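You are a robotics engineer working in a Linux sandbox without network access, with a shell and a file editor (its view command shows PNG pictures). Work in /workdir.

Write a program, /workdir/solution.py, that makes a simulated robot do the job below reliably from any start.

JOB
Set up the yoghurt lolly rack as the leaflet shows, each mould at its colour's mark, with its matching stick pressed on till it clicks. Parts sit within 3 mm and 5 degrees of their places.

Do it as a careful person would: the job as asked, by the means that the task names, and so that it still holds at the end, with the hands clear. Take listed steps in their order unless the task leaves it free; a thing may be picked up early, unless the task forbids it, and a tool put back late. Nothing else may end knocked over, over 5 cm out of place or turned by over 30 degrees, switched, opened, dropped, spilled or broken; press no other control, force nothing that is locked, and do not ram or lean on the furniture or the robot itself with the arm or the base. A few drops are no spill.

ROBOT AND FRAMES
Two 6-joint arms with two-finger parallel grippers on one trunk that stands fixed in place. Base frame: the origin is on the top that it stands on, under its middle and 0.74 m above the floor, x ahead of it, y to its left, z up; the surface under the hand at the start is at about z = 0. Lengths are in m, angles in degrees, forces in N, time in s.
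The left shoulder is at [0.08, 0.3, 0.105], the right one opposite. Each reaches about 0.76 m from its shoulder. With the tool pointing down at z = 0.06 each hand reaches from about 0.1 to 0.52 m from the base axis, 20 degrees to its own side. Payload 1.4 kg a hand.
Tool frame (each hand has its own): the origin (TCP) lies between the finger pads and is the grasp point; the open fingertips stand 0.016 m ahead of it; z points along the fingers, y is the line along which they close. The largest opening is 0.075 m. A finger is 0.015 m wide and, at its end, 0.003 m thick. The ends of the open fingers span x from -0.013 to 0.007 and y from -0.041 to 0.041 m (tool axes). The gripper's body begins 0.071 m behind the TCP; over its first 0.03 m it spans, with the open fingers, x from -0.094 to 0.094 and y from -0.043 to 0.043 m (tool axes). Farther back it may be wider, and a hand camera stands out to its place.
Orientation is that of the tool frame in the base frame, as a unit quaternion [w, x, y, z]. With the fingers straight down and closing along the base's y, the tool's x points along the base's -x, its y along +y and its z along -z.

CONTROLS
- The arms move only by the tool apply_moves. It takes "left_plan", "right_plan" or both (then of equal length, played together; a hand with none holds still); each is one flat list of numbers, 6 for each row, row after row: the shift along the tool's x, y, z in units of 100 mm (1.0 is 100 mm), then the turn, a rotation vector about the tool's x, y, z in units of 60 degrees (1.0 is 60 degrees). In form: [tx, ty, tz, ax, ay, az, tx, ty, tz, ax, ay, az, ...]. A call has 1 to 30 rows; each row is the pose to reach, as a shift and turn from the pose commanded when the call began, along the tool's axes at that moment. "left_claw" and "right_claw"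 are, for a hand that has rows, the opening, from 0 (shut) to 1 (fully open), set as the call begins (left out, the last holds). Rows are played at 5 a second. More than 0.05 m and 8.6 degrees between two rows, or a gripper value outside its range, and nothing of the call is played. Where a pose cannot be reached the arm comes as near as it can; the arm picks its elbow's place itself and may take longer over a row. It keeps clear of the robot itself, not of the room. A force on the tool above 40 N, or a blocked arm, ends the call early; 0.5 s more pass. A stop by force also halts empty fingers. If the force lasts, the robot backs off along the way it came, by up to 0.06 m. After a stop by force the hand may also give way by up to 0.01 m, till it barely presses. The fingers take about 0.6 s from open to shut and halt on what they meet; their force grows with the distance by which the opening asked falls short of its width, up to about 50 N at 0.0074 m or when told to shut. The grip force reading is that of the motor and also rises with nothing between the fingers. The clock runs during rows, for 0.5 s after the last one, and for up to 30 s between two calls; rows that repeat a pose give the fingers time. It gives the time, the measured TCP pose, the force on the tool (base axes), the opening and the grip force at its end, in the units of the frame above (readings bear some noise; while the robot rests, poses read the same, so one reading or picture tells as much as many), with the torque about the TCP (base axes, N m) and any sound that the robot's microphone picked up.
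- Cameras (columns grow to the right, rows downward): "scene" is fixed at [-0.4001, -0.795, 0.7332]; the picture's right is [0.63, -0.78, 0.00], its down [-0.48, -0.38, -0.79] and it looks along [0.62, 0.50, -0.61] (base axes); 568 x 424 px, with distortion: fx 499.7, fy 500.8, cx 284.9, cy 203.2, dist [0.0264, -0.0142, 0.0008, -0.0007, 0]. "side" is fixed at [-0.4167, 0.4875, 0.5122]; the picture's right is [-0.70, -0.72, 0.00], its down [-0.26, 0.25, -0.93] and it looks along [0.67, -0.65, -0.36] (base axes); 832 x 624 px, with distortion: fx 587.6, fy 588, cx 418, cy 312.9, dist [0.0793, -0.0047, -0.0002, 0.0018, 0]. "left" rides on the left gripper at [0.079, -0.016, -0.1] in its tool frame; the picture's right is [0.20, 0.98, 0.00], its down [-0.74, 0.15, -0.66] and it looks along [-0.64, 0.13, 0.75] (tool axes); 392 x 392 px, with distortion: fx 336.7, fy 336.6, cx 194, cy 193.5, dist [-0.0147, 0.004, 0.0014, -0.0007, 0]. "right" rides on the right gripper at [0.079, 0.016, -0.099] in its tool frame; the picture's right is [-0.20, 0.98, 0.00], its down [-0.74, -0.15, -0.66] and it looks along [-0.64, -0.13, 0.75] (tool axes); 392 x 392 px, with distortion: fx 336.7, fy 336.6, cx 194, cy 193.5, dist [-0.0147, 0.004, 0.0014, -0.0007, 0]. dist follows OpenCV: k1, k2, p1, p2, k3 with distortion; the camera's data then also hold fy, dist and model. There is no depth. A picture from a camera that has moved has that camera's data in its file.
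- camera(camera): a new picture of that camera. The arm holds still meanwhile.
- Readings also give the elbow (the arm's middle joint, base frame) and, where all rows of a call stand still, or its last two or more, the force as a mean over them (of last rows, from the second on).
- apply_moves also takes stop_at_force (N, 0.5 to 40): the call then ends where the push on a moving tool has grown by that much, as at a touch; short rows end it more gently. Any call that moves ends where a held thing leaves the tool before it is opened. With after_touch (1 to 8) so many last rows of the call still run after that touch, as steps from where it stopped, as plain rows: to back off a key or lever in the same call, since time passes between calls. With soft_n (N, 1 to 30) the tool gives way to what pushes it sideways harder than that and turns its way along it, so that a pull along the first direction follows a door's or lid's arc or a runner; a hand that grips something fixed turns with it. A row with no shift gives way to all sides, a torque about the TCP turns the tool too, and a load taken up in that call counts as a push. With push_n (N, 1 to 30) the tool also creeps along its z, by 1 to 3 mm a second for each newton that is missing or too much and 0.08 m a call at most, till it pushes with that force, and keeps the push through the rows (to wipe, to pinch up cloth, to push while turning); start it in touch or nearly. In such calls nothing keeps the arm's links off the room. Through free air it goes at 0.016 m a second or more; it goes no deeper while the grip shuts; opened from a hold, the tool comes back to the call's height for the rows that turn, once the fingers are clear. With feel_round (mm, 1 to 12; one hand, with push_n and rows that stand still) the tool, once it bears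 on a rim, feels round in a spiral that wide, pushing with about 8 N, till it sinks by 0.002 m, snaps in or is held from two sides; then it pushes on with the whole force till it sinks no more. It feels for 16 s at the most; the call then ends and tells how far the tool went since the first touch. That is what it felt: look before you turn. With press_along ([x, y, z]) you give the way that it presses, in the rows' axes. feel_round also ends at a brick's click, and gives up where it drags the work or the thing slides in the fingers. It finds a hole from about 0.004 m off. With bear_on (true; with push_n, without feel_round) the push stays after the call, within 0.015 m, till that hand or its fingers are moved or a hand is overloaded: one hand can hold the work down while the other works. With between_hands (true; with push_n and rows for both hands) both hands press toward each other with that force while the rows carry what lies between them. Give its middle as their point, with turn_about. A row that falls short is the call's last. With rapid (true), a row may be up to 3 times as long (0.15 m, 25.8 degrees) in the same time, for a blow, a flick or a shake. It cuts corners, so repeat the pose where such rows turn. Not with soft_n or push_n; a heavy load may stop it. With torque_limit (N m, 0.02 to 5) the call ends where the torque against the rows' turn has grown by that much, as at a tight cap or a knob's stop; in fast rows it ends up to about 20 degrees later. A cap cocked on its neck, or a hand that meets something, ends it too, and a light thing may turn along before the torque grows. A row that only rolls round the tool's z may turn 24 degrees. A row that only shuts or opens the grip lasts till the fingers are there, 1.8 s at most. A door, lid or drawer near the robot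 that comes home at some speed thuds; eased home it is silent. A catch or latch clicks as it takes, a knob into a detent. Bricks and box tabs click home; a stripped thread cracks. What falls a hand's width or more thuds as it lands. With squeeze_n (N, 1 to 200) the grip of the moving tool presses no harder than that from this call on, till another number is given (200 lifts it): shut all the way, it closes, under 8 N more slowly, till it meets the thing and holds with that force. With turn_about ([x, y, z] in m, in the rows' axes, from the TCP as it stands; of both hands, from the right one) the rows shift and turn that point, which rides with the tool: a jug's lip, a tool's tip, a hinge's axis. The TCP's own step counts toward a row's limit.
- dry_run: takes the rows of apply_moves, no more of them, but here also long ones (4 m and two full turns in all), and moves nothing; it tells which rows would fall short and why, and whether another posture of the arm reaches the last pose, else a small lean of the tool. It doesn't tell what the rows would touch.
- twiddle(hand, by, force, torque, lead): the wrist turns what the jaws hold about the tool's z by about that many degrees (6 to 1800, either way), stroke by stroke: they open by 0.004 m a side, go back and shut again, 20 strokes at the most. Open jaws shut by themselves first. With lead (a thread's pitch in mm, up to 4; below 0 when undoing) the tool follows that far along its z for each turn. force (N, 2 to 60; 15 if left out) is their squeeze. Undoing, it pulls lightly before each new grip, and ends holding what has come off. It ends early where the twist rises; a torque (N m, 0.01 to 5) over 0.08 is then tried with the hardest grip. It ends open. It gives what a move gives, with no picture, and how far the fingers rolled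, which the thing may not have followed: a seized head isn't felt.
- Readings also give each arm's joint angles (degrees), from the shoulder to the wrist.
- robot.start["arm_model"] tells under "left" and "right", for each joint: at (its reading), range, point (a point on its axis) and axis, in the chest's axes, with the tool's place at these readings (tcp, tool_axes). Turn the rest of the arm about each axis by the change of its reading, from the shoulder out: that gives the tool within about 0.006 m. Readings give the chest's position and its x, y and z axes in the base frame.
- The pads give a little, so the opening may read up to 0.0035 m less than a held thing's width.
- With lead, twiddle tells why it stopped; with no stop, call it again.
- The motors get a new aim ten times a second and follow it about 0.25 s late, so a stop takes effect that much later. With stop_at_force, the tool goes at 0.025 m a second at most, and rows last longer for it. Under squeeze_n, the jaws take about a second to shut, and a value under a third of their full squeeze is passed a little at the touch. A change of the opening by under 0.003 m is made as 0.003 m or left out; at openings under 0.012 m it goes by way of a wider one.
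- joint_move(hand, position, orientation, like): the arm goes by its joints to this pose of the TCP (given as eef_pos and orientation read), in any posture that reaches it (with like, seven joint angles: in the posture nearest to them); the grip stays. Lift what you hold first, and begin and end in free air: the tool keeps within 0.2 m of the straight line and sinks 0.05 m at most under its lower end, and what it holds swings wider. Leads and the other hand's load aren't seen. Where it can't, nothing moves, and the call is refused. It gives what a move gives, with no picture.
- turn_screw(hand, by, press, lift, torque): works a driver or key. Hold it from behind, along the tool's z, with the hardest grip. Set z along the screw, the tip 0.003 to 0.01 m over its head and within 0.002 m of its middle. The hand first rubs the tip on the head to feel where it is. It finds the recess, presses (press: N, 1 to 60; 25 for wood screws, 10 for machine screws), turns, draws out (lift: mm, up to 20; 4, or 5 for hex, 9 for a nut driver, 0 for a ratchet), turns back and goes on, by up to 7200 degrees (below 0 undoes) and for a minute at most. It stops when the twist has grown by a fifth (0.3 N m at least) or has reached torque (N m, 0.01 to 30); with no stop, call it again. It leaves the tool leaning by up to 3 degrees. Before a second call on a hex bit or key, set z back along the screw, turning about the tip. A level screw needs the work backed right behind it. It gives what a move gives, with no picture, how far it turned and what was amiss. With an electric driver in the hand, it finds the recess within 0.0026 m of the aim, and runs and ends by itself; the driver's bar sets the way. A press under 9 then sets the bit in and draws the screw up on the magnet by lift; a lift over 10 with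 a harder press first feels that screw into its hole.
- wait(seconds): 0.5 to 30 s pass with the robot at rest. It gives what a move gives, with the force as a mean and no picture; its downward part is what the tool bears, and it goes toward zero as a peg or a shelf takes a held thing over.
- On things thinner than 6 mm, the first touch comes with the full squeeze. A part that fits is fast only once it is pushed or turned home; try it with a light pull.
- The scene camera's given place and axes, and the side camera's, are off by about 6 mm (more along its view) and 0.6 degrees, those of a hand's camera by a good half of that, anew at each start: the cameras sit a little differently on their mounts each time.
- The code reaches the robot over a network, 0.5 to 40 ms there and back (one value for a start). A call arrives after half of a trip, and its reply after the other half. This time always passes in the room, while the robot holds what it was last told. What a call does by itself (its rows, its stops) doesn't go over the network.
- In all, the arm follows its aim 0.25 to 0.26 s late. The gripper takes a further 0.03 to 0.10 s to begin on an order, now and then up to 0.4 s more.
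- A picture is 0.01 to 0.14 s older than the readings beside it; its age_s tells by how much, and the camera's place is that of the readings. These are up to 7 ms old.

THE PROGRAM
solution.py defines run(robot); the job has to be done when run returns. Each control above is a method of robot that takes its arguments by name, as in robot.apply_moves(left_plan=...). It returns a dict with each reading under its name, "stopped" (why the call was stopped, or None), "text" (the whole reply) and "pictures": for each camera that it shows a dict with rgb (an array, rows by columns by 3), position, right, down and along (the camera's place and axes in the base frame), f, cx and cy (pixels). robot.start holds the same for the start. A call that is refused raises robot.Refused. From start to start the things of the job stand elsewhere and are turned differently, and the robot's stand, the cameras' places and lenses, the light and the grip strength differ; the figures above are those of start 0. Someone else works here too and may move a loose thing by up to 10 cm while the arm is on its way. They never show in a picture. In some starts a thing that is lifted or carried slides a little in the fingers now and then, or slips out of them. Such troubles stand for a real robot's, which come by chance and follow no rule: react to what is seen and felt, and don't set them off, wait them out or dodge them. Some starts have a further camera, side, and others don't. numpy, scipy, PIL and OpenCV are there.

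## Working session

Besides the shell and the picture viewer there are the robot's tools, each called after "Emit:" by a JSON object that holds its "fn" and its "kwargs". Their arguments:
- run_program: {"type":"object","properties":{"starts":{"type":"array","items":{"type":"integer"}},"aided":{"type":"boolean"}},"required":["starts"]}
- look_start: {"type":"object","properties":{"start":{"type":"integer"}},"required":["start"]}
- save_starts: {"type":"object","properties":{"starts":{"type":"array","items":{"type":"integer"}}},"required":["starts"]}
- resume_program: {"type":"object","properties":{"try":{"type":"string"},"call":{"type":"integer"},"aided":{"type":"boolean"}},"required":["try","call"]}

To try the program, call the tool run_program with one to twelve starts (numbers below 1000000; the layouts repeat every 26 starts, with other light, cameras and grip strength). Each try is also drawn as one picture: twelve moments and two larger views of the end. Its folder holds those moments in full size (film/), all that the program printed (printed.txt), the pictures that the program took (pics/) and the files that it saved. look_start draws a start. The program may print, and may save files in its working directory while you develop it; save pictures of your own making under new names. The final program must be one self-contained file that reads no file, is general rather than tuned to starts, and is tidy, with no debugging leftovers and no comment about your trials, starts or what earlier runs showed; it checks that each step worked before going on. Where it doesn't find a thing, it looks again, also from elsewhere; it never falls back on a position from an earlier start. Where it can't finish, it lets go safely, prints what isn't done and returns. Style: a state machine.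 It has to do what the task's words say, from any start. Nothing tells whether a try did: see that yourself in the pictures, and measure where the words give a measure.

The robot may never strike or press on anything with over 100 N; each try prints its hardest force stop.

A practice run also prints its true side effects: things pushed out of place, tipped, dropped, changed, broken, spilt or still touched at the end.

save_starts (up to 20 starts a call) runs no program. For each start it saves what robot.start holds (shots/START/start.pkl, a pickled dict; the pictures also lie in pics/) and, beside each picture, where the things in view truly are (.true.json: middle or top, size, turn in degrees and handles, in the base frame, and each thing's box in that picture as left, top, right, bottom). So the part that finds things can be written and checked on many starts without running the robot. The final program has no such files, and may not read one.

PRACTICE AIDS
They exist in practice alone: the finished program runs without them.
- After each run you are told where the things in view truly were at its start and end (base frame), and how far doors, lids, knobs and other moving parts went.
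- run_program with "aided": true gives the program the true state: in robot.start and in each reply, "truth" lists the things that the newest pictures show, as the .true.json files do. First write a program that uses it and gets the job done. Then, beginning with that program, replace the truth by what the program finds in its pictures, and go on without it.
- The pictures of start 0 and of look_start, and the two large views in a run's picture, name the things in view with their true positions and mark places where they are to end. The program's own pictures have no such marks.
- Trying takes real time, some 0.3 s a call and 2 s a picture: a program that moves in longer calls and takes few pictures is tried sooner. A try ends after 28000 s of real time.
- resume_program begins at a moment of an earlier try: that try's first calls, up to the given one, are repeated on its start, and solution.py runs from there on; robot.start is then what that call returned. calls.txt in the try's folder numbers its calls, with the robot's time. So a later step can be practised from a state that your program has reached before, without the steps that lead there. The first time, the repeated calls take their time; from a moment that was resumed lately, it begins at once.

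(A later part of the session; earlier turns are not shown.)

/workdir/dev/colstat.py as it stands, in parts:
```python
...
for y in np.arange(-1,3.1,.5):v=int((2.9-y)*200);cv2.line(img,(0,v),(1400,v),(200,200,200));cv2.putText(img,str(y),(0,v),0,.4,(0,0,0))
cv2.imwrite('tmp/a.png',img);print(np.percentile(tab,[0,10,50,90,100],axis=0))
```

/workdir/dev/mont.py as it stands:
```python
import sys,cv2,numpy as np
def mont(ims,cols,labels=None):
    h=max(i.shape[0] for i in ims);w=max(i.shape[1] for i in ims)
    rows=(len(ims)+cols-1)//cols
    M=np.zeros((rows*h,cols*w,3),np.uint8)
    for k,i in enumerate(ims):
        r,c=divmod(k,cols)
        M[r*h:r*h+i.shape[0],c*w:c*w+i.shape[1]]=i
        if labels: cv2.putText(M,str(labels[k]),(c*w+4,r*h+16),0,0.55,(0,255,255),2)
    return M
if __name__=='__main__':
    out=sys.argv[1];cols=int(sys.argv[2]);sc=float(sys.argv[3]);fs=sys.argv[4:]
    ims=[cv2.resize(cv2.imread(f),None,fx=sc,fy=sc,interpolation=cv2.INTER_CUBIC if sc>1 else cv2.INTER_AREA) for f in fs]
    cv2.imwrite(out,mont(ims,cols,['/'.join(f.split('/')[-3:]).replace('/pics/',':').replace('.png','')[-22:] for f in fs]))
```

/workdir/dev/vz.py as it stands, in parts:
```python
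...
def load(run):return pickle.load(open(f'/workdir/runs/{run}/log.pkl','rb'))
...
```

```bash
cd /workdir && cat dev/edge0.py dev/sil.py dev/g1.py dev/g2.py dev/f1.py dev/c4.py
```

```text
exec(open('/workdir/dev/vz.py').read())
from scipy.optimize import least_squares
def rrect(a,b,r,step=0.004,cx=0,cy=0):
    """outline points and outward normals"""
    P=[];N=[]
    for k,(sx,sy) in enumerate([(1,1),(-1,1),(-1,-1),(1,-1)]):
        c=np.array([sx*(a/2-r),sy*(b/2-r)])
        if r>0:
            m=max(1,int(round(r*1.57/step)))
            for t in (np.arange(m)+.5)/m:
                an=(k+t)*np.pi/2;n=np.array([np.cos(an),np.sin(an)]);P.append(c+r*n);N.append(n)
        an=(k+1)*np.pi/2;n=np.array([np.cos(an),np.sin(an)]);d=np.array([-n[1],n[0]]);L=(a if k%2==0 else b)-2*r
        m=int(round(L/step))
        for t in (np.arange(m)+.5)/max(m,1):P.append(c+r*n+d*L*t);N.append(n)
    return np.array(P)+[cx,cy],np.array(N)
PG=dict(pitch=.064,sa=.045,sb=.025,sr=.005,ma=.052,m0=.016,hx=.174,hr=.0045,L=.374,W=.058,th=.008)
MARKW=[(0,1,.3),(0,.3,1),(0,0,1),(.3,.5,.5),(1,.3,0)]
def plate_edges(g,eye):
    E=[]
    def add(P,N,z,w):
        z=np.broadcast_to(z,len(P));E.append(np.c_[P,z,N,np.zeros(len(P)),np.tile(np.array(w)/np.sum(np.abs(w)),(len(P),1))])
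    for i in range(5):
        cx=(i-2)*g['pitch']
        P,N=rrect(PG['sa'],PG['sb'],PG['sr']);P=P*[g['sa']/PG['sa'],g['sb']/PG['sb']]+[cx,0]
        P0=rrect(PG['sa'],PG['sb'],PG['sr'],cx=(i-2)*.064)[0];face=-((eye[:2]-P0)*N).sum(1)/eye[2]
        k=face<-.02;add(P[k],N[k],0,(1,1,1))
        k=face>.3;add(P[k],N[k],-g['th'],(1,1,1));add(P[k],N[k],0,(1,1,1))
        x=np.linspace(-.023,.023,12);add(np.c_[cx+x,np.full(12,g['m0'])],np.tile([0,-1],(12,1)),0,MARKW[i])
        for s in(1,-1):add(np.c_[np.full(4,cx+s*g['ma']/2),np.linspace(.018,.025,4)],np.tile([s,0],(4,1)),0,MARKW[i])
    for s in(1,-1):
        an=np.arange(12)*np.pi/6;N=np.c_[np.cos(an),np.sin(an)];face=-((eye[:2]-[s*.174,0])*N).sum(1)/eye[2];k=face<.1
        add((N*g['hr']+[s*g['hx'],0])[k],N[k],0,(1,1,1))
    P0,N=rrect(.374,.058,0);P=P0*[g['L']/.374,g['W']/.058];face=((eye[:2]-P0)*N).sum(1)/eye[2]
    k=(face<-.02)&~((N[:,1]>.5)&(np.abs((P0[:,0]+.032)%.064-.032)<.029)&(np.abs(P0[:,0])<.16));add(P[k],-N[k],0,(.5,1,1.5))
    return np.vstack(E)
def fmask(run,side):
    m=np.load(f'/workdir/tmp/mean_{run}_{side}.npy').mean(2);k=(m<0.62*np.median(m[:100])).astype(np.uint8);k[:110]=0
    k[np.cumsum(k,0)>5]=1
    return cv2.dilate(k,np.ones((7,7),np.uint8))
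def samp(img,uv):
    return cv2.remap(img,uv[...,0].astype(np.float32),uv[...,1].astype(np.float32),cv2.INTER_CUBIC,borderMode=cv2.BORDER_REPLICATE)
def prep(c):return cv2.GaussianBlur(c['rgb'].astype(np.float32),(0,0),.6)
def enorm(c,C,E):
    uv=proj(c,E[:,:3],C);t=proj(c,E[:,:3]+1e-4*np.c_[-E[:,4],E[:,3],E[:,5]*0],C)-uv;n=np.c_[t[:,1],-t[:,0]];n/=np.linalg.norm(n,axis=1)[:,None]+1e-12
    n*=np.sign(((proj(c,E[:,:3]+1e-4*E[:,3:6],C)-uv)*n).sum(1))[:,None];return uv,n
def visible(uv,mask,b=3):
    i=np.clip(np.round(uv),0,391).astype(int);return (uv>b).all(1)&(uv<391-b).all(1)&(mask[i[:,1],i[:,0]]==0)
def search(img,mask,uv,n,w,R):
    s=np.arange(-R-1,R+1.01,.5);pr=(samp(img,uv[:,None]+s[None,:,None]*n[:,None])*w[:,None]).sum(2)
    g=(pr[:,2:]-pr[:,:-2]);s=s[1:-1];pk=(g[:,1:-1]>=g[:,:-2])&(g[:,1:-1]>g[:,2:])&(g[:,1:-1]>3)
    sc=np.where(pk,np.sqrt(np.maximum(g[:,1:-1],0))*np.exp(-.5*(s[1:-1]/(R*.7))**2),0);j=sc.argmax(1)+1;r=np.arange(len(uv))
    a,b,c_=g[r,j-1],g[r,j],g[r,j+1];d=s[j]+.25*(a-c_)/np.minimum(a-2*b+c_,-1e-6)
    p=uv+d[:,None]*n;return p,(sc.max(1)>0)&visible(p,mask)&visible(uv,mask)
def se3(x):return T(Rot.from_rotvec(x[:3]).as_matrix(),x[3:6])
def coarse(c,C,E,img,mask,R=48):
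    gx=cv2.Sobel(cv2.GaussianBlur(img,(0,0),1.5),-1,1,0)/8;gy=cv2.Sobel(cv2.GaussianBlur(img,(0,0),1.5),-1,0,1)/8
    gx[mask>0]=0;gy[mask>0]=0;best=(-1,)
    pad=lambda a:np.pad(a,((2*R,2*R),(2*R,2*R),(0,0)));gx=pad(gx);gy=pad(gy)
    for rz in np.radians([-4,-2,0,2,4]):
      for dz in(-.012,0,.012):
        C1=C@se3(np.array([0,0,rz,0,0,dz]));uv,n=enorm(c,C1,E);k=(uv>-R).all(1)&(uv<391+R).all(1);S=0
        for (u,v),nn,w in zip(np.round(uv[k][::2]).astype(int)+R,n[k][::2],E[k,6:][::2]):
            S=S+np.clip((gx[v:v+2*R+1:2,u:u+2*R+1:2]*nn[0]+gy[v:v+2*R+1:2,u:u+2*R+1:2]*nn[1])@w,-6,6)
        if np.ndim(S) and S.max()>best[0]:best=(S.max(),C1,np.array(np.unravel_index(S.argmax(),S.shape))*2-R)
    if best[0]<0:return C
    _,C1,(dv,du)=best;return C1@se3(np.array([dv/c['f'],-du/c['f'],0,0,0,0])*.93)
def fitview(c,C0,Efun,mask,C=None,sched=(6,4,3,2,1.5)):
    img=prep(c)
    if C is None:C=coarse(c,C0,Efun(C0[:3,3]),img,mask)
    for R in sched:
        E=Efun(C[:3,3]);eye=C[:3,3].copy();uv,n=enorm(c,C,E);p,k=search(img,mask,uv,n,E[:,6:],R)
        if k.sum()<30:return None
        def res(x):
            C1=C@se3(x);D=np.linalg.inv(C0)@C1
            return np.r_[((proj(c,E[k,:3],C1)-p[k])*n[k]).sum(1),Rot.from_matrix(D[:3,:3]).as_rotvec()/.3,D[:3,3]/.06]
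        s=least_squares(res,np.zeros(6),loss='cauchy',f_scale=R/4,x_scale=.01,max_nfev=12);C=C@se3(s.x)
    r=s.fun[:-6];return dict(C=C,eye=eye,k=k,p=p,n=n,rms=1.48*np.median(np.abs(r)),frac=(np.abs(r)<.7).sum()/visible(uv,mask).sum(),cnt=k.sum(),J=s.jac)
def objT(run,name,top=True):
    t=[t for t in json.load(open(f"/workdir/shots/{run.split('start')[1]}/pics/000_scene.true.json"))['things'] if t['name']==name][0]
    return T(Rz(np.radians(t['yaw'])),t['centre'][:2]+[t['foot_top_z'][1 if top else 0]])
def rectify(c,C,F,xr,yr,k=4000,gain=1.6,mask=None):
    xs=np.arange(xr[0],xr[1],1/k);ys=np.arange(yr[1],yr[0],-1/k);X,Y=np.meshgrid(xs,ys)
    uv=proj(c,tf(F,np.c_[X.ravel(),Y.ravel(),np.zeros(X.size)]),C).astype(np.float32).reshape(*X.shape,2)
    im=cv2.remap(np.ascontiguousarray(c['rgb'][...,::-1]),uv[...,0],uv[...,1],cv2.INTER_CUBIC)
    if mask is not None:return im,cv2.remap(1-mask,uv[...,0],uv[...,1],cv2.INTER_NEAREST)
    return grid(np.clip(im*gain,0,255).astype(np.uint8),xr,yr,k)
def grid(im,xr,yr,k):
    for x in np.arange(np.ceil(xr[0]*100),xr[1]*100):
        u=int((x/100-xr[0])*k);cv2.line(im,(u,0),(u,12),(0,255,0));cv2.putText(im,str(int(x)),(u-6,24),0,.35,(0,255,0))
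    for y in np.arange(np.ceil(yr[0]*100),yr[1]*100):
        v=int((yr[1]-y/100)*k);cv2.line(im,(0,v),(12,v),(0,255,0));cv2.putText(im,str(int(y)),(14,v+4),0,.35,(0,255,0))
    return im
def things(s,name):
    th={}
    for c in ['scene','side','left','right']:
        for t in json.load(open(f'/workdir/shots/{s}/pics/000_{c}.true.json'))['things']:
            if t['name']==name:th[tuple(t['centre'])]=t
    return list(th.values())
# prototype silhouette machinery for measuring shapes
exec(open('/workdir/dev/edge0.py').read())
def outline(c,Zp,parts,spacing=3):
    H=[]
    for V in parts:
        uv=proj(c,tf(Zp,V),np.eye(4));i=cv2.convexHull(uv.astype(np.float32),returnPoints=False).ravel();a=uv[i];e=np.roll(a,-1,0)-a;L=np.linalg.norm(e,axis=1)+1e-9
        n=np.c_[e[:,1],-e[:,0]]/L[:,None];H.append((i,a,n,L))
    out=[];off=np.cumsum([0]+[len(V) for V in parts])
    for k,(i,a,n,L) in enumerate(H):
        cum=np.r_[0,np.cumsum(L)];s=np.arange(spacing/2,cum[-1],spacing);j=np.searchsorted(cum,s)-1;t=(s-cum[j])/L[j]
        j2=(j+1)%len(i);uv=a[j]*(1-t[:,None])+a[j2]*t[:,None];keep=np.ones(len(s),bool)
        for m,(_,a2,n2,_) in enumerate(H):
            if m!=k:keep&=((uv+1.5*n[j])@n2.T-(a2*n2).sum(1)).max(1)>.5
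        out.append(np.c_[i[j]+off[k],i[j2]+off[k],t,n[j]][keep])
    o=np.vstack(out);return o[:,0].astype(int),o[:,1].astype(int),o[:,2:3],o[:,3:]
def pts(parts,O):V=np.vstack(parts);return V[O[0]]*(1-O[2])+V[O[1]]*O[2]
exec(open('/workdir/dev/sil.py').read())
CAL=[x for x in pickle.load(open('/workdir/tmp/cal7.pkl','rb')) if x[5]=='jp']+[x for x in pickle.load(open('/workdir/tmp/cal.pkl','rb')) if x[0]!='006_start15']
def lg(D):return np.r_[Rot.from_matrix(D[:3,:3]).as_rotvec(),D[:3,3]]
def ramp(x,a,b):return np.clip((x-a)/(b-a),0,1)
def ring(a,b,r,z,m=4):
    an=(np.arange(4)[:,None]+np.linspace(0,1,m))*np.pi/2;c=np.array([(1,1),(-1,1),(-1,-1),(1,-1)])[:,None]*[a/2-r,b/2-r]
    P=(c+r*np.stack([np.cos(an),np.sin(an)],-1)).reshape(-1,2);return np.c_[P,np.full(len(P),z)]/1000
def mould(g):return [np.vstack([ring(g['ba'],g['bb'],g['br'],0),ring(g['ta'],g['tb'],g['tr'],g['h'])])]
def stick(g):
    return [np.vstack([ring(g['ca'],g['cb'],g['cr'],0),ring(g['ca'],g['cb'],g['cr'],g['ct'])]),
      np.vstack([ring(g['pa'],g['pb'],4,0),ring(g['pa2'],g['pb2'],4,-g['ph'])]),
      np.vstack([ring(g['sa'],g['sb'],1.5,0,2),ring(g['sa'],g['sb'],1.5,-g['sl']+4,2),ring(g['sa2'],g['sb']-1,1,-g['sl'],2)]),
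      np.vstack([ring(g['ha'],g['hb'],g['hr'],g['ct'],3),ring(g['ha2'],g['hb2'],g['hr'],g['hl']-g['hc'],3),ring(g['ha3'],g['hb3'],2,g['hl'],3)])]
HUE=dict(pink=(-65,-8,.3),orange=(50,77,.62),yellow=(77,105,.42),brown=(-5,38,.17),blue=(-170,-110,.28))
def member(c,col):
    L=np.log(cv2.GaussianBlur(c['rgb'].astype(np.float32),(0,0),.8)+6);f=np.dstack([L[...,0]-L[...,1],L[...,1]-L[...,2]]);f-=np.median(f[:150][np.hypot(*(f[:150]-[.05,.17]).transpose(2,0,1))<.2],0)
    h=np.degrees(np.arctan2(f[...,1],f[...,0]));r=np.hypot(f[...,0],f[...,1]);a,b,m=HUE[col]
    return (ramp(h,a-4,a+4)*ramp(h,b+4,b-4)*ramp(r,m*.7,m*1.2)).astype(np.float32)
def sils(img,mem,mask,uv,n,R):
    s=np.arange(-R-3,R+3.01,.5);P=uv[:,None]+s[None,:,None]*n[:,None];m=samp(mem,P);cs=np.c_[np.zeros(len(m)),np.cumsum(m,1)];j=np.arange(6,len(s)-6)
    S=((cs[:,j]-cs[:,j-5])-(cs[:,j+7]-cs[:,j+2]))/5;b=(S*np.exp(-.5*(s[j]/R/1.2)**2)).argmax(1);r=np.arange(len(uv));good=S[r,b]>.4;b=j[b]
    pr=samp(img,P);g=np.zeros(m.shape);g[:,1:-1]=np.linalg.norm(pr[:,2:]-pr[:,:-2],axis=2);w=b[:,None]+np.arange(-3,4);k=g[r[:,None],w].argmax(1);good&=(k>0)&(k<6);b=b+k-3
    a,c0,c1=g[r,b-1],g[r,b],g[r,b+1];d=s[b]+.25*np.clip((a-c1)/np.minimum(a-2*c0+c1,-1e-6),-1,1);p=uv+d[:,None]*n
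    return p,good&visible(p,mask)&visible(uv,mask)
COL=['pink','orange','yellow','brown','blue']
for name,fun,g in[('lolly mould',mould,dict(ba=40,bb=20,br=4,ta=48,tb=27,tr=5,h=85)),('lolly stick',stick,dict(ca=56,cb=35,cr=8,ct=4,pa=43,pb=22,pa2=41,pb2=20,ph=6,sa=11,sb=4,sa2=7,sl=53,ha=16,hb=8,hr=2.5,ha2=20,hb2=8,hc=4,ha3=14,hb3=5,hl=38))]:
    obs=[];g0=dict(g)
    for s in(4,21):
        run=f'006_start{s}'
        for t in things(s,name):
            if t['tilt'] not in(0,90):continue
            V=[(c,C,fmask(run,x[1])) for x in CAL for c,C in[x[2:4]] if x[0]==run and np.linalg.norm(C[:3,3]-t['centre'])<.33 and visible(proj(c,t['centre'],C),fmask(run,x[1]),40).all()]
            if not V:continue
            col=COL[np.argmax([sum(samp(member(c,k),proj(c,t['centre'],C)[None]+np.random.randn(1,50,2)*8).mean() for c,C,m in V) for k in COL])]
            for c,C,mask in V:
                mem=member(c,col);img=prep(c);best=None
                for a in ([0] if t['tilt']==0 else [90,-90]):
                  for yw in ([0] if t['tilt']==0 else [0,90]):
                    X=T(Rz(np.radians(t['yaw']+yw))@Rx(np.radians(a)),t['centre'])@T(p=[0,0,-.0425 if fun is mould else .0075]);Zp=np.linalg.inv(C)@X;parts=fun(g);O=outline(c,Zp,parts);uv=proj(c,tf(Zp,pts(parts,O)),np.eye(4));k=sils(img,mem,mask,uv,O[3],5)[1].mean()
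                    if best is None or k>best[0]:best=(k,Zp,a,yw)
                if best[0]>.55:obs.append([c,img,mem,mask,best[1],best[1],(s,col,t['yaw'],best[2:])])
    print(len(obs),set(o[6] for o in obs));keys=list(g)
    for R in[6,4,3,2,2,2,1.5,1.5,1.5]:
        H=np.eye(len(keys))/3**2;b=np.array([g[k]-g0[k] for k in keys])/3**2;RM=[];st=[]
        for o in obs:
            c,img,mem,mask,Zp,Z0,_=o;parts=fun(g);O=outline(c,Zp,parts);nn=O[3];uv=proj(c,tf(Zp,pts(parts,O)),np.eye(4));p,k=sils(img,mem,mask,uv,nn,R)
            res=lambda g,Zp:((proj(c,tf(Zp,pts(fun(g),O)[k]),np.eye(4))-p[k])*nn[k]).sum(1)
            r0=res(g,Zp);w=1/np.sqrt(1+(r0/(R/3))**2)/.7;RM.append(1.48*np.median(np.abs(r0)));sg=np.array([.02]*3+[.001]*3)*(1 if R<3 else 2)
            Jg=np.vstack([np.array([(res({**g,a:g[a]+.01},Zp)-r0)/.01 for a in keys]).T*w[:,None],np.zeros((6,len(keys)))]);Jp=np.vstack([np.array([(res(g,Zp@se3(e*1e-5))-r0)/1e-5 for e in np.eye(6)]).T*w[:,None],np.diag(1/sg)]);rr=np.r_[r0*w,lg(np.linalg.inv(Z0)@Zp)/sg]
            Q,_=np.linalg.qr(Jp);J2=Jg-Q@(Q.T@Jg);H+=J2.T@J2;b+=J2.T@rr;st.append((Jp,Jg,rr))
        d=-np.linalg.solve(H,b)
        for a,x in zip(keys,d):g[a]+=x
        for o,(Jp,Jg,rr) in zip(obs,st):o[4]=o[4]@se3(np.linalg.lstsq(Jp,-rr-Jg@d,rcond=None)[0])
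    print(np.percentile(RM,[50,90]).round(2),{a:round(float(g[a]),1) for a in keys});E=np.array([lg(np.linalg.inv(o[5])@o[4]) for o in obs])*([57.3]*3+[1000]*3);print(E.mean(0).round(2),E.std(0).round(2))
exec(open('/workdir/dev/edge0.py').read())
CAL=pickle.load(open('/workdir/tmp/cal.pkl','rb'))
def lg(D):return np.r_[Rot.from_matrix(D[:3,:3]).as_rotvec(),D[:3,3]]
g=dict(a=.043,b=.024,z0=.004,z1=.011,L=.32,W=.04);keys=list(g)
def edges(g,eye):
    E=[]
    for i in range(5):
        P0,N=rrect(.043,.024,.005);P=P0*[g['a']/.043,g['b']/.024]+[(i-2)*.064,0];face=-((eye[:2]-P0-[(i-2)*.064,0])*N).sum(1)>0
        E.append(np.c_[P,np.where(face,g['z0'],g['z1']),-N,0*face])
    P0,N=rrect(.32,.04,0);face=((eye[:2]-P0)*N).sum(1)>0;E.append(np.c_[P0*[g['L']/.32,g['W']/.04],np.where(face,g['z0'],g['z1']),N,0*face])
    E=np.vstack(E);return np.c_[E,np.ones((len(E),3))/3]
B={r:objT(r,'rack base',False) for r in ['006_start21','006_start15','006_start4']};runs=list(B);vs={}
for R in[5,4,3,2,2,2]:
    n=6+9;H=np.eye(n)*1;b=np.zeros(n);RM=[]
    for run,side,c,C,_ in CAL:
        Cb=np.linalg.inv(B[run])@C;eye=Cb[:3,3];E=edges(g,eye);uv,nn=enorm(c,Cb,E);p,k=search(prep(c),fmask(run,side),uv,nn,E[:,6:],R)
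        if k.sum()<120:continue
        res=lambda g,x:((proj(c,tf(T(Rz(x[0]),[x[1],x[2],0]),edges(g,eye)[k,:3]),Cb)-p[k])*nn[k]).sum(1)
        r0=res(g,[0,0,0]);w=1/np.sqrt(1+(r0/(R/3))**2);RM.append(1.48*np.median(np.abs(r0)));J=np.zeros((len(r0),n))
        J[:,:6]=np.array([(res({**g,a:g[a]+1e-5},[0,0,0])-r0)/1e-5 for a in keys]).T;i=6+3*runs.index(run);J[:,i:i+3]=np.array([(res(g,e*1e-5)-r0)/1e-5 for e in np.eye(3)]).T
        J*=w[:,None];H+=J.T@J;b+=J.T@(r0*w)
    d=-np.linalg.solve(H,b)
    for a,x in zip(keys,d):g[a]+=x
    for i,r in enumerate(runs):B[r]=B[r]@T(Rz(d[6+3*i]),[d[7+3*i],d[8+3*i],0])
print(len(RM),np.median(RM),{a:round(float(g[a])*1000,2) for a in keys})
exec(open('/workdir/dev/sil.py').read())
CAL=pickle.load(open('/workdir/tmp/cal7.pkl','rb'))
def lg(D):return np.r_[Rot.from_matrix(D[:3,:3]).as_rotvec(),D[:3,3]]
#  A1 A2 A3 B1 B2 B3 C1 C2 C3 D2
V0=np.array([[4,0,16],[4,2.2,16],[-8,0,16],[6,.7,-11],[6,7,-11],[-30,.7,-11],[8,3,-68],[8,28,-54],[-78,2,-68],[8,28,-68]])/1000
def fingers(V,gap):
    V=V.copy();V[5]=V[2]+(V[8]-V[2])*.32
    P=[]
    for s in(1,-1):
        W=(V+[0,gap/2,0])*[1,s,1];P+=[W[:6],W[3:]]
    return P
cams={};obs=[]
for r,side,c,C,Cm,tag,gap in CAL:
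    if tag=='gap':cams[r,side]=[Cm,Cm,np.array([.15,.15,.15,.7,.7,.7])];obs.append(((r,side),c,gap,side))
for s in range(32):
    d=pickle.load(open(f'/workdir/shots/{s}/start.pkl','rb'))
    for side in('left','right'):
        c=d['pictures'][side];Cm=np.linalg.inv(pose_of(d,side))@camT(c);cams[s,side]=[Cm,Cm,np.array([.4,.4,.4,2.5,2.5,5])];obs.append(((s,side),c,.075,side))
V=V0.copy();keys=list(cams);U=np.array([1/57.3]*3+[.001]*3)
SV=np.array([[3,.5,.2],[3,1,.2],[3,.3,.2],[3,1,3],[3,3,5],[1,1,1],[3,2,1],[5,5,5],[10,1.5,1],[5,5,1]]).ravel()/1000
for it,R in enumerate([24,16,10,6,4,3,2,2,1.5,1.5,1.5]):
    n=30+6*len(keys);H=np.zeros((n,n));b=np.zeros(n);RM=[]
    for key,c,gap,side in obs:
        Cm=cams[key][0];parts=fingers(V,gap);O=outline(c,np.linalg.inv(Cm),parts);uv=proj(c,pts(parts,O),Cm);nn=O[3]
        img=np.log(prep(c)+10)*60;p,k=search(img,np.zeros((392,392),np.uint8),uv,nn,np.ones((len(uv),3))/3,R);k&=uv[:,1]<295
        res=lambda V,Cm:((proj(c,pts(fingers(V,gap),O)[k],Cm)-p[k])*nn[k]).sum(1)
        r0=res(V,Cm);w=1/np.sqrt(1+(r0/(R/4))**2)/(.6 if R<5 else R/4);RM.append(1.48*np.median(np.abs(r0)))
        Jv=np.array([(res(V+e.reshape(-1,3)*1e-5,Cm)-r0)/1e-5 for e in np.eye(30)]).T
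        Jp=np.array([(res(V,Cm@se3(e*1e-5))-r0)/1e-5 for e in np.eye(6)]).T
        J=np.c_[Jv,Jp]*w[:,None];ix=np.r_[np.arange(30),30+6*keys.index(key)+np.arange(6)];H[np.ix_(ix,ix)]+=J.T@J;b[ix]+=J.T@(r0*w)
    sig=np.r_[SV,np.concatenate([cams[k][2]*U for k in keys])];x=np.r_[(V-V0).ravel(),np.concatenate([lg(np.linalg.inv(cams[k][1])@cams[k][0]) for k in keys])]
    d=-np.linalg.solve(H+np.diag(sig**-2.),b+x/sig**2);V=V+d[:30].reshape(-1,3)
    for i,k in enumerate(keys):cams[k][0]=cams[k][0]@se3(d[30+6*i:36+6*i])
    print(R,np.percentile(RM,[50,90,100]).round(2),flush=True)
print((V*1000).round(1).tolist());X=(x[30:].reshape(-1,6)/U);print(X[:4].round(2));print(X[4::2].mean(0).round(2),X[5::2].mean(0).round(2),X[4:].std(0).round(2))
for side in('left','right'):
    G=np.array([lg(cams[s,side][1]) for s in range(32)])/U;Tt=np.array([lg(cams[s,side][0]) for s in range(32)])/U
    print(side,'given',G.mean(0).round(2),G.std(0).round(2),'true',Tt.mean(0).round(2),Tt.std(0).round(2))
pickle.dump((V,cams),open('/workdir/tmp/finger.pkl','wb'))
exec(open('/workdir/dev/edge0.py').read())
out=pickle.load(open('/workdir/tmp/pnp2.pkl','rb'))
def lg(D):return np.r_[Rot.from_matrix(D[:3,:3]).as_rotvec(),D[:3,3]]
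U=np.array([57.3]*3+[1000]*3)
def axes(side,q):
    P,R=frames(side,q);y=Rz(q[0])[:,1];R4=Rz(q[0])@Ry(q[1]+q[2]+q[3])
    return [BASE[side],P[0],P[1],P[2],P[3],P[3]],[np.array([0,0,1.]),y,y,y,R4[:,0],R[:,2]],P,R
def grav(side,q):
    O,A,P,R=axes(side,q)
    ms=[(1.47,(P[0]+P[1])/2,1),(.98,(P[1]+P[2])/2,2),(.47,(P[2]*.2+P[3]*.8),3),(.4,P[3]+R[:,2]*.005,4),(.65,P[3]+R@[0.003,0,.07],5)]
    return np.array([sum(m*np.cross(p-O[j],[0,0,-9.81])@A[j] for m,p,k in ms if k>=j) for j in range(6)])
def fk2(side,q,g):
    M=T(p=BASE[side])@se3(g[0])@T(Rz(q[0]),[0,0,0])@T(p=[L0,0,H0])@se3(g[1])@T(Ry(q[1]))@T(p=[0,0,L1])@se3(g[2])@T(Ry(q[2]-A2))@T(p=[0,0,L2])@se3(g[3])@T(Ry(q[3]+A2))@T(p=[0,0,L3])@se3(g[4])@T(Rx(q[4]))@se3(g[5])@T(Rz(q[5]))@T(p=[X4,0,L4])
    return M
D={}
for run in ['006_start21','006_start15','006_start4']:
  for side in('left','right'):
    O=[o for o in out if o[:2]==(run,side)];V=[]
    qs=[q_from_reading(side,o[3][side+'_joint angles']) for o in O]
    Cm=[lg(np.linalg.inv(fk(side,q))@camT(o[2])) for q,o in zip(qs,O)];Cm=se3(np.mean(Cm,0))
    for i,(o,q) in enumerate(zip(O,qs)):
        f=o[5]
        if not f or f['frac']<.85:continue
        q=ik(side,camT(o[2])@np.linalg.inv(Cm))
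        cov=np.linalg.inv(f['J'].T@f['J'])*.35**2
        Rm=f['C'][:3,:3]
        cov=cov+np.diag((np.array([.03]*3+[.15]*3)/U)**2)
        V.append(dict(q=q,dir=np.sign(q-(qs[i-1] if i else np.radians([0,-25,95,70,0,0]))),tau=grav(side,q),C=f['C'],W=np.linalg.cholesky(np.linalg.inv(cov)).T,trk=q-ik(side,o[4][2])))
    D[run,side]=(V,Cm)
SIG=dict(off=(6,.05),mount=(6,np.array([.03]*3+[.006]*3)),plate=(3,np.array([.005,.0004,.0004])),gain=(6,.03),comp=(6,np.array([.01,.01,.01,.03,.03,.1])),back=(6,.01),sg=(6,.01),geo=(36,np.tile([.01]*3+[.003]*3,6)),h1=(12,.02),h2=(12,.01),tilt=(2,.02))
def fit(run,side,names,show=False):
    V,Cm=D[run,side];W=objT(run,'slotted plate');sig=np.concatenate([np.broadcast_to(SIG[n][1],SIG[n][0]) for n in names])
    def un(x):
        p={n:np.zeros(SIG[n][0]) for n in SIG};i=0
        for n in names:p[n]=x[i:i+SIG[n][0]];i+=SIG[n][0]
        return p
    def errs(x):
        p=un(x*sig);Wp=W@T(Rz(p['plate'][0]),[*p['plate'][1:],0]);E=[];mo=Cm@se3(p['mount'])
        for v in V:
            q=v['q'];q=q+p['off']+p['gain']*(q-[0,0,1.5,1,0,0])+p['comp']*v['tau']+p['back']*v['dir']+p['sg']*np.tanh(v['tau']/.05)+p['h1'][:6]*np.sin(q)+p['h1'][6:]*np.cos(q)+p['h2'][:6]*np.sin(2*q)+p['h2'][6:]*np.cos(2*q)
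            M=fk2(side,q,p['geo'].reshape(6,6)) if 'geo' in names else fk(side,q)
            if 'tilt' in names:M=T(p=BASE[side])@se3(np.r_[p['tilt'],0,0,0,0])@T(p=-BASE[side])@M
            E.append(lg(np.linalg.inv(Wp@v['C'])@M@mo))
        return np.array(E)
    def res(x):return np.r_[np.einsum('nij,nj->ni',np.array([v['W'] for v in V]),errs(x)).ravel(),x]
    x=np.zeros(len(sig))
    for it in range(3):
        r=res(x);J=np.array([(res(x+e*1e-4)-r)/1e-4 for e in np.eye(len(x))]).T;d=np.zeros(len(x))
        for k in range(6):
            rr=r+J@d;w=1/np.sqrt(1+(rr/3)**2) if it else np.ones(len(r));w[-len(x):]=1;d=np.linalg.lstsq(J*w[:,None],-r*w,rcond=None)[0]
        x=x+d
    class s:pass
    s.x=x;s.fun=res(x);E=errs(s.x)
    tip=np.array([e[3:]+np.cross(e[:3],[0,-.05,.2]) for e in E])
    print(run[4:],side[0],'chi %.2f'%np.sqrt(np.mean(s.fun[:-len(sig)]**2)),'rot',(np.median(np.abs(E),0)*1.48*U).round(2)[:3],'pt',(np.median(np.abs(tip),0)*1480).round(2),flush=True)
    if show:
        for n,v in un(s.x*sig).items():
            if n in show:print('     ',n,(v*(U if n=='mount' else 57.3 if n!='gain' else 100)).round(2))
    return un(s.x*sig),E,V
if __name__=='__main__':
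  for extra in [[],['gain'],['comp'],['back'],['sg'],['h1'],['h2'],['tilt'],['geo']]:
    print(extra)
    for k in list(D)[:6:1][1::2]:fit(*k,['off','mount','plate']+extra)
```

View /workdir/start0/pics/000_scene.png

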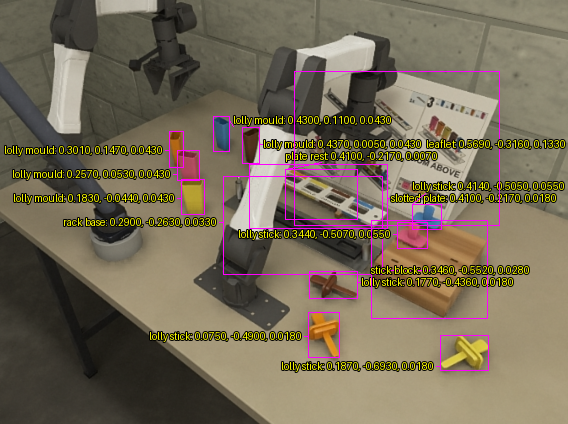

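View /workdir/start0/pics/000_side.png

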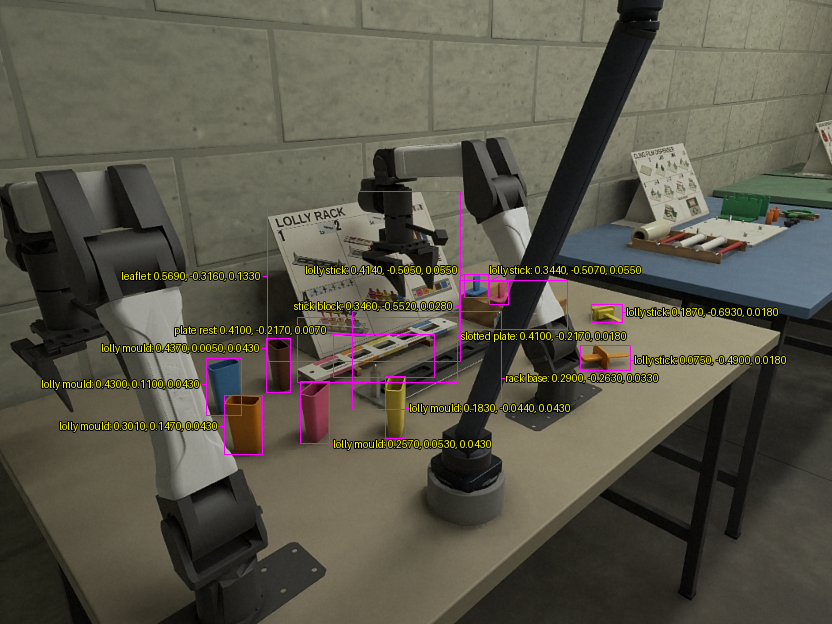

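```bash
cd /workdir && rm -f tmp/*.png && cat > dev/truth.py <<'E'
import json,numpy as np
COL=['pink','orange','yellow','brown','blue']
def things(s):
    th={}
    for c in ['scene','side','left','right']:
        try:J=json.load(open(f'/workdir/shots/{s}/pics/000_{c}.true.json'))['things']
        except FileNotFoundError:continue
        cnt={}
        for t in J:th.setdefault((t['name'],tuple(t['centre'])),t)
    return list(th.values())
E
python - <<'E'
import sys;sys.path.insert(0,'dev')
from truth import *
import cv2
from mont import mont
print(json.dumps(things(0)[:5]))
ims=[]
for s in range(26):
    k=260;im=np.full((240,440,3),255,np.uint8)
    P=lambda p:(int(220-p[1]*k),int(215-p[0]*k))
    for y in(.3,-.3):cv2.circle(im,P((.06,y)),10,(0,0,0),-1);cv2.circle(im,P((.06,y)),int(.46*k),(220,220,220),1)
    cv2.circle(im,P((0,0)),12,(90,90,90),-1)
    n={}
    for t in things(s):
        a=np.radians(t['yaw']);R=np.array([[np.cos(a),-np.sin(a)],[np.sin(a),np.cos(a)]]);sz=np.array(t['size'][:2])/2
        c={'lolly mould':(0,0,255),'lolly stick':(255,0,0) if t['tilt']>30 else (0,160,0)}.get(t['name'],(0,0,0))
        if t['name']=='lolly stick':sz=np.array([.028,.017 if t['tilt']<30 else .047])
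        cv2.polylines(im,[np.array([P(R@(sz*q)+t['centre'][:2]) for q in[(1,1),(1,-1),(-1,-1),(-1,1)]])],True,c,1)
        n[t['name']]=n.get(t['name'],0)+1
    cv2.putText(im,f"{s} m{n.get('lolly mould')} s{n.get('lolly stick')}",(3,14),0,.5,(0,0,0),1);cv2.rectangle(im,(0,0),(439,239),(0,0,0))
    ims.append(im)
cv2.imwrite('tmp/a.png',mont(ims,4))
E
```

```text
[{"name": "rack base", "centre": [0.29, -0.263, 0.033], "size": [0.38, 0.09, 0.066], "yaw": -89.0, "tilt": 0, "foot_top_z": [0.0, 0.066], "box": [223, 176, 382, 274]}, {"name": "slotted plate", "centre": [0.41, -0.217, 0.018], "size": [0.374, 0.058, 0.008], "yaw": -90.0, "tilt": 0, "foot_top_z": [0.014, 0.022], "box": [249, 164, 387, 228]}, {"name": "lolly mould", "centre": [0.257, 0.053, 0.043], "size": [0.048, 0.027, 0.085], "yaw": -67.0, "tilt": 0, "foot_top_z": [0.0, 0.085], "box": [177, 150, 199, 180]}, {"name": "lolly mould", "centre": [0.301, 0.147, 0.043], "size": [0.048, 0.027, 0.085], "yaw": -140.0, "tilt": 0, "foot_top_z": [0.0, 0.085], "box": [169, 131, 183, 167]}, {"name": "lolly mould", "centre": [0.183, -0.044, 0.043], "size": [0.048, 0.027, 0.085], "yaw": -51.0, "tilt": 0, "foot_top_z": [0.0, 0.085], "box": [181, 179, 204, 214]}]
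```

View /workdir/tmp/a.png

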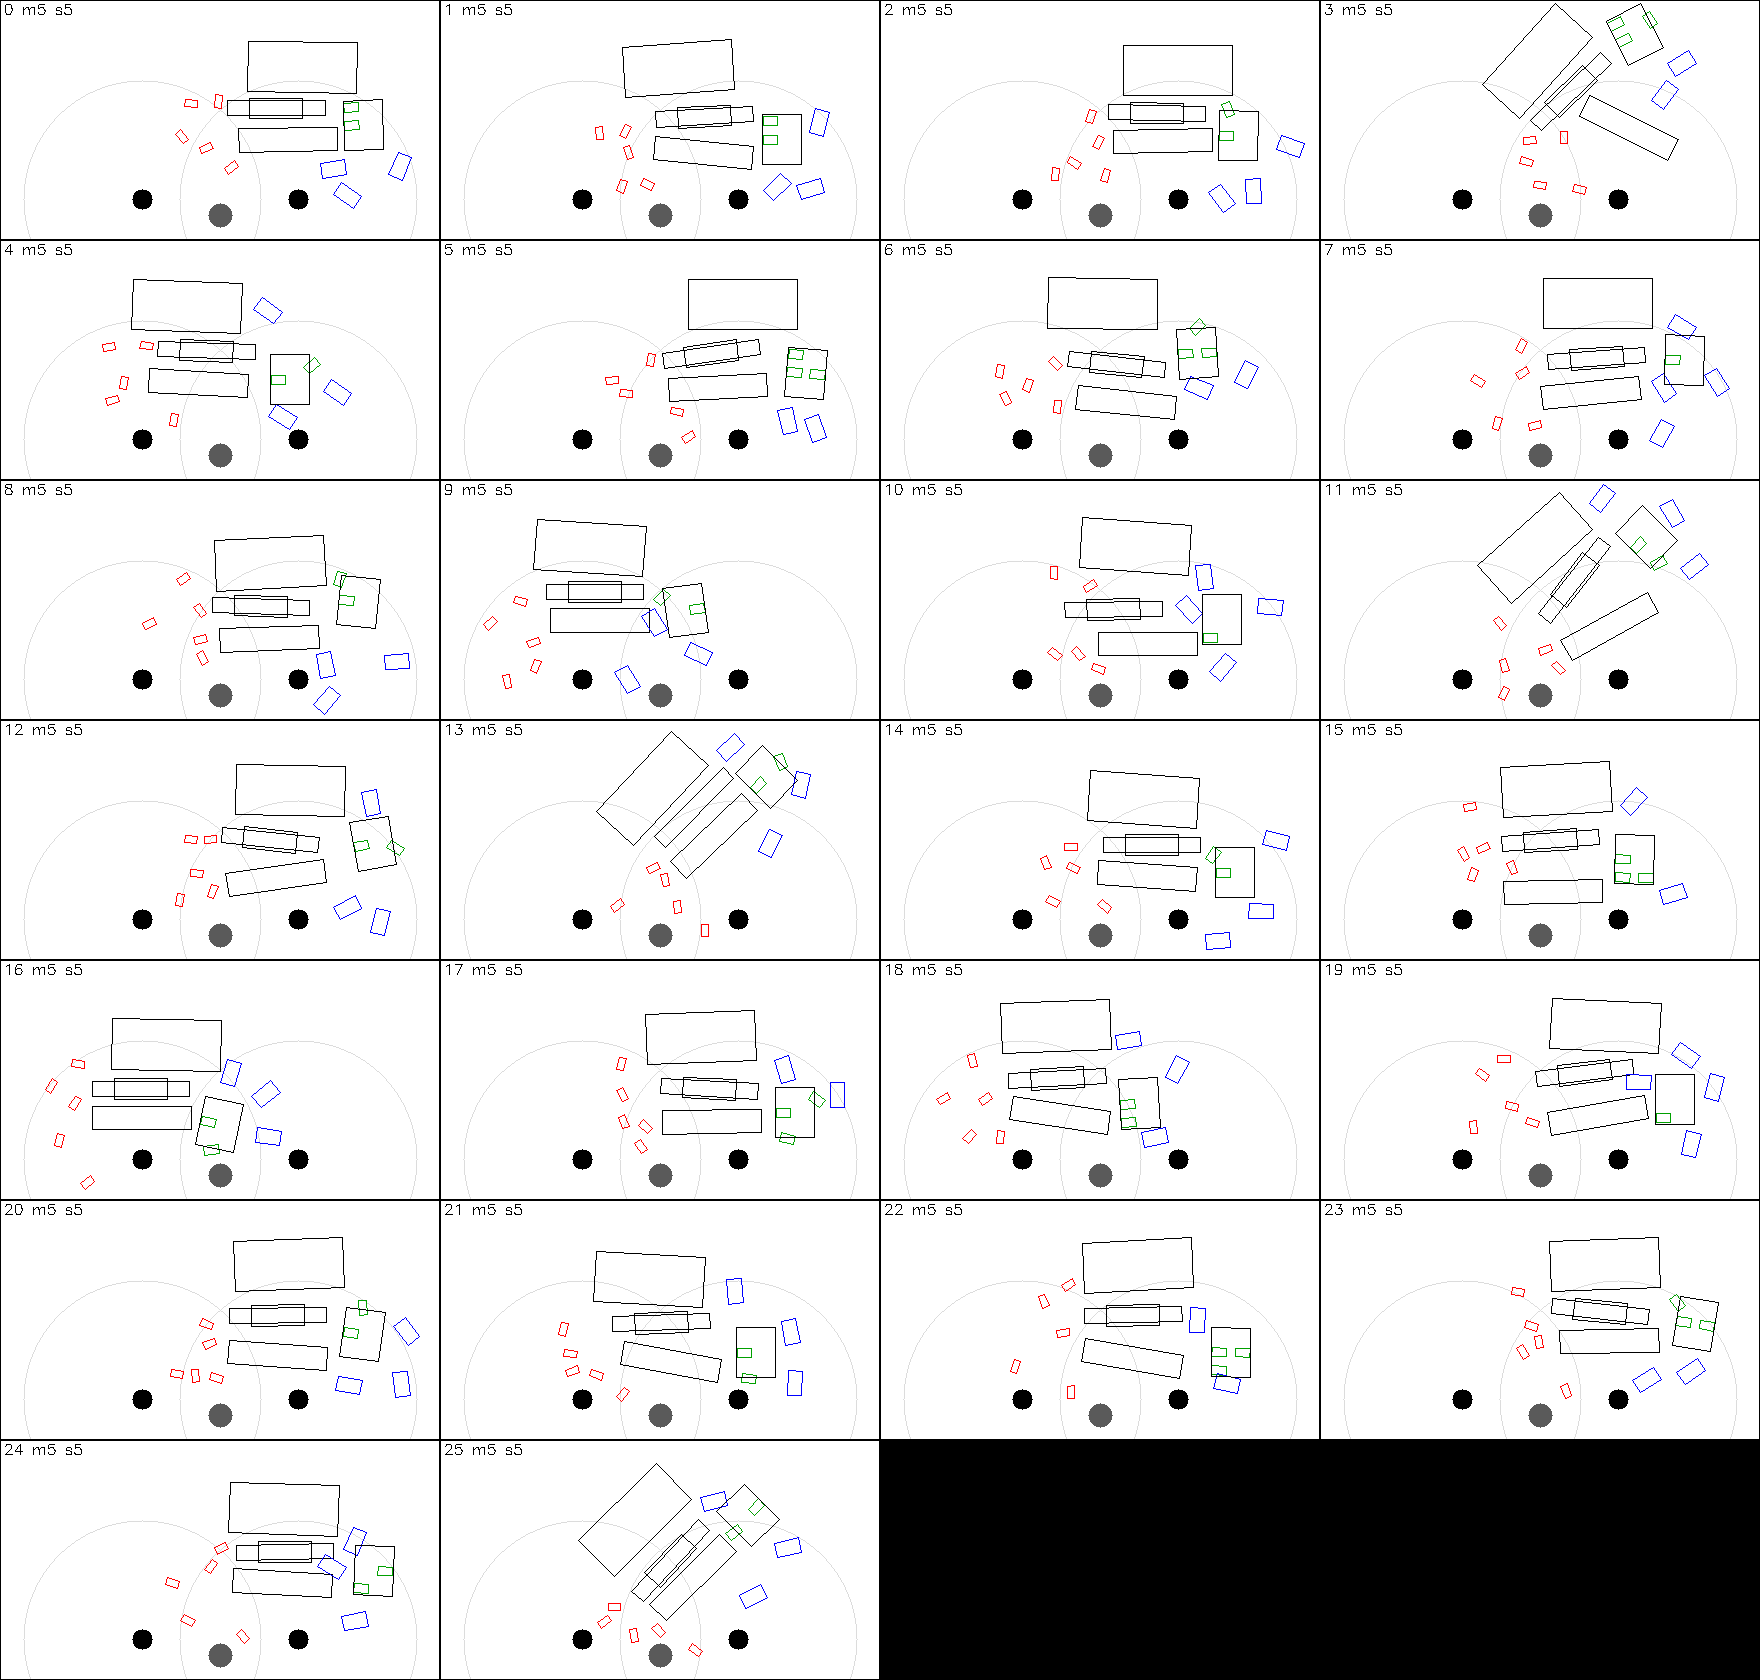

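```bash
cd /workdir && rm -f tmp/*.png && python - <<'E'
import sys;sys.path.insert(0,'dev')
import cv2,numpy as np
from mont import mont
ims=[cv2.resize(cv2.imread(f'shots/{s}/pics/000_{c}.png'),(600,450),interpolation=cv2.INTER_AREA) for s in(3,11,13,25,16,10) for c in('scene','side')]
ims=[np.clip(i*(120/i.mean()),0,255).astype(np.uint8) for i in ims]
cv2.imwrite('tmp/a.png',mont(ims,4,[f'{s}{c}' for s in(3,11,13,25,16,10) for c in('scene','side')]))
E
ls runs/006_start4/pics | head -5; ls runs/006_start4/pics | grep -E "scene|side"
```

```text
000_left.json
000_left.png
000_right.json
000_right.png
000_scene.json
000_scene.json
000_scene.png
000_side.json
000_side.png
003_scene.json
003_scene.png
004_side.json
004_side.png
020_side.json
020_side.png
036_side.json
036_side.png
051_side.json
051_side.png
066_side.json
066_side.png
081_side.json
081_side.png
097_side.json
097_side.png
115_side.json
115_side.png
130_side.json
130_side.png
145_side.json
145_side.png
160_side.json
160_side.png
175_side.json
175_side.png
189_side.json
189_side.png
```

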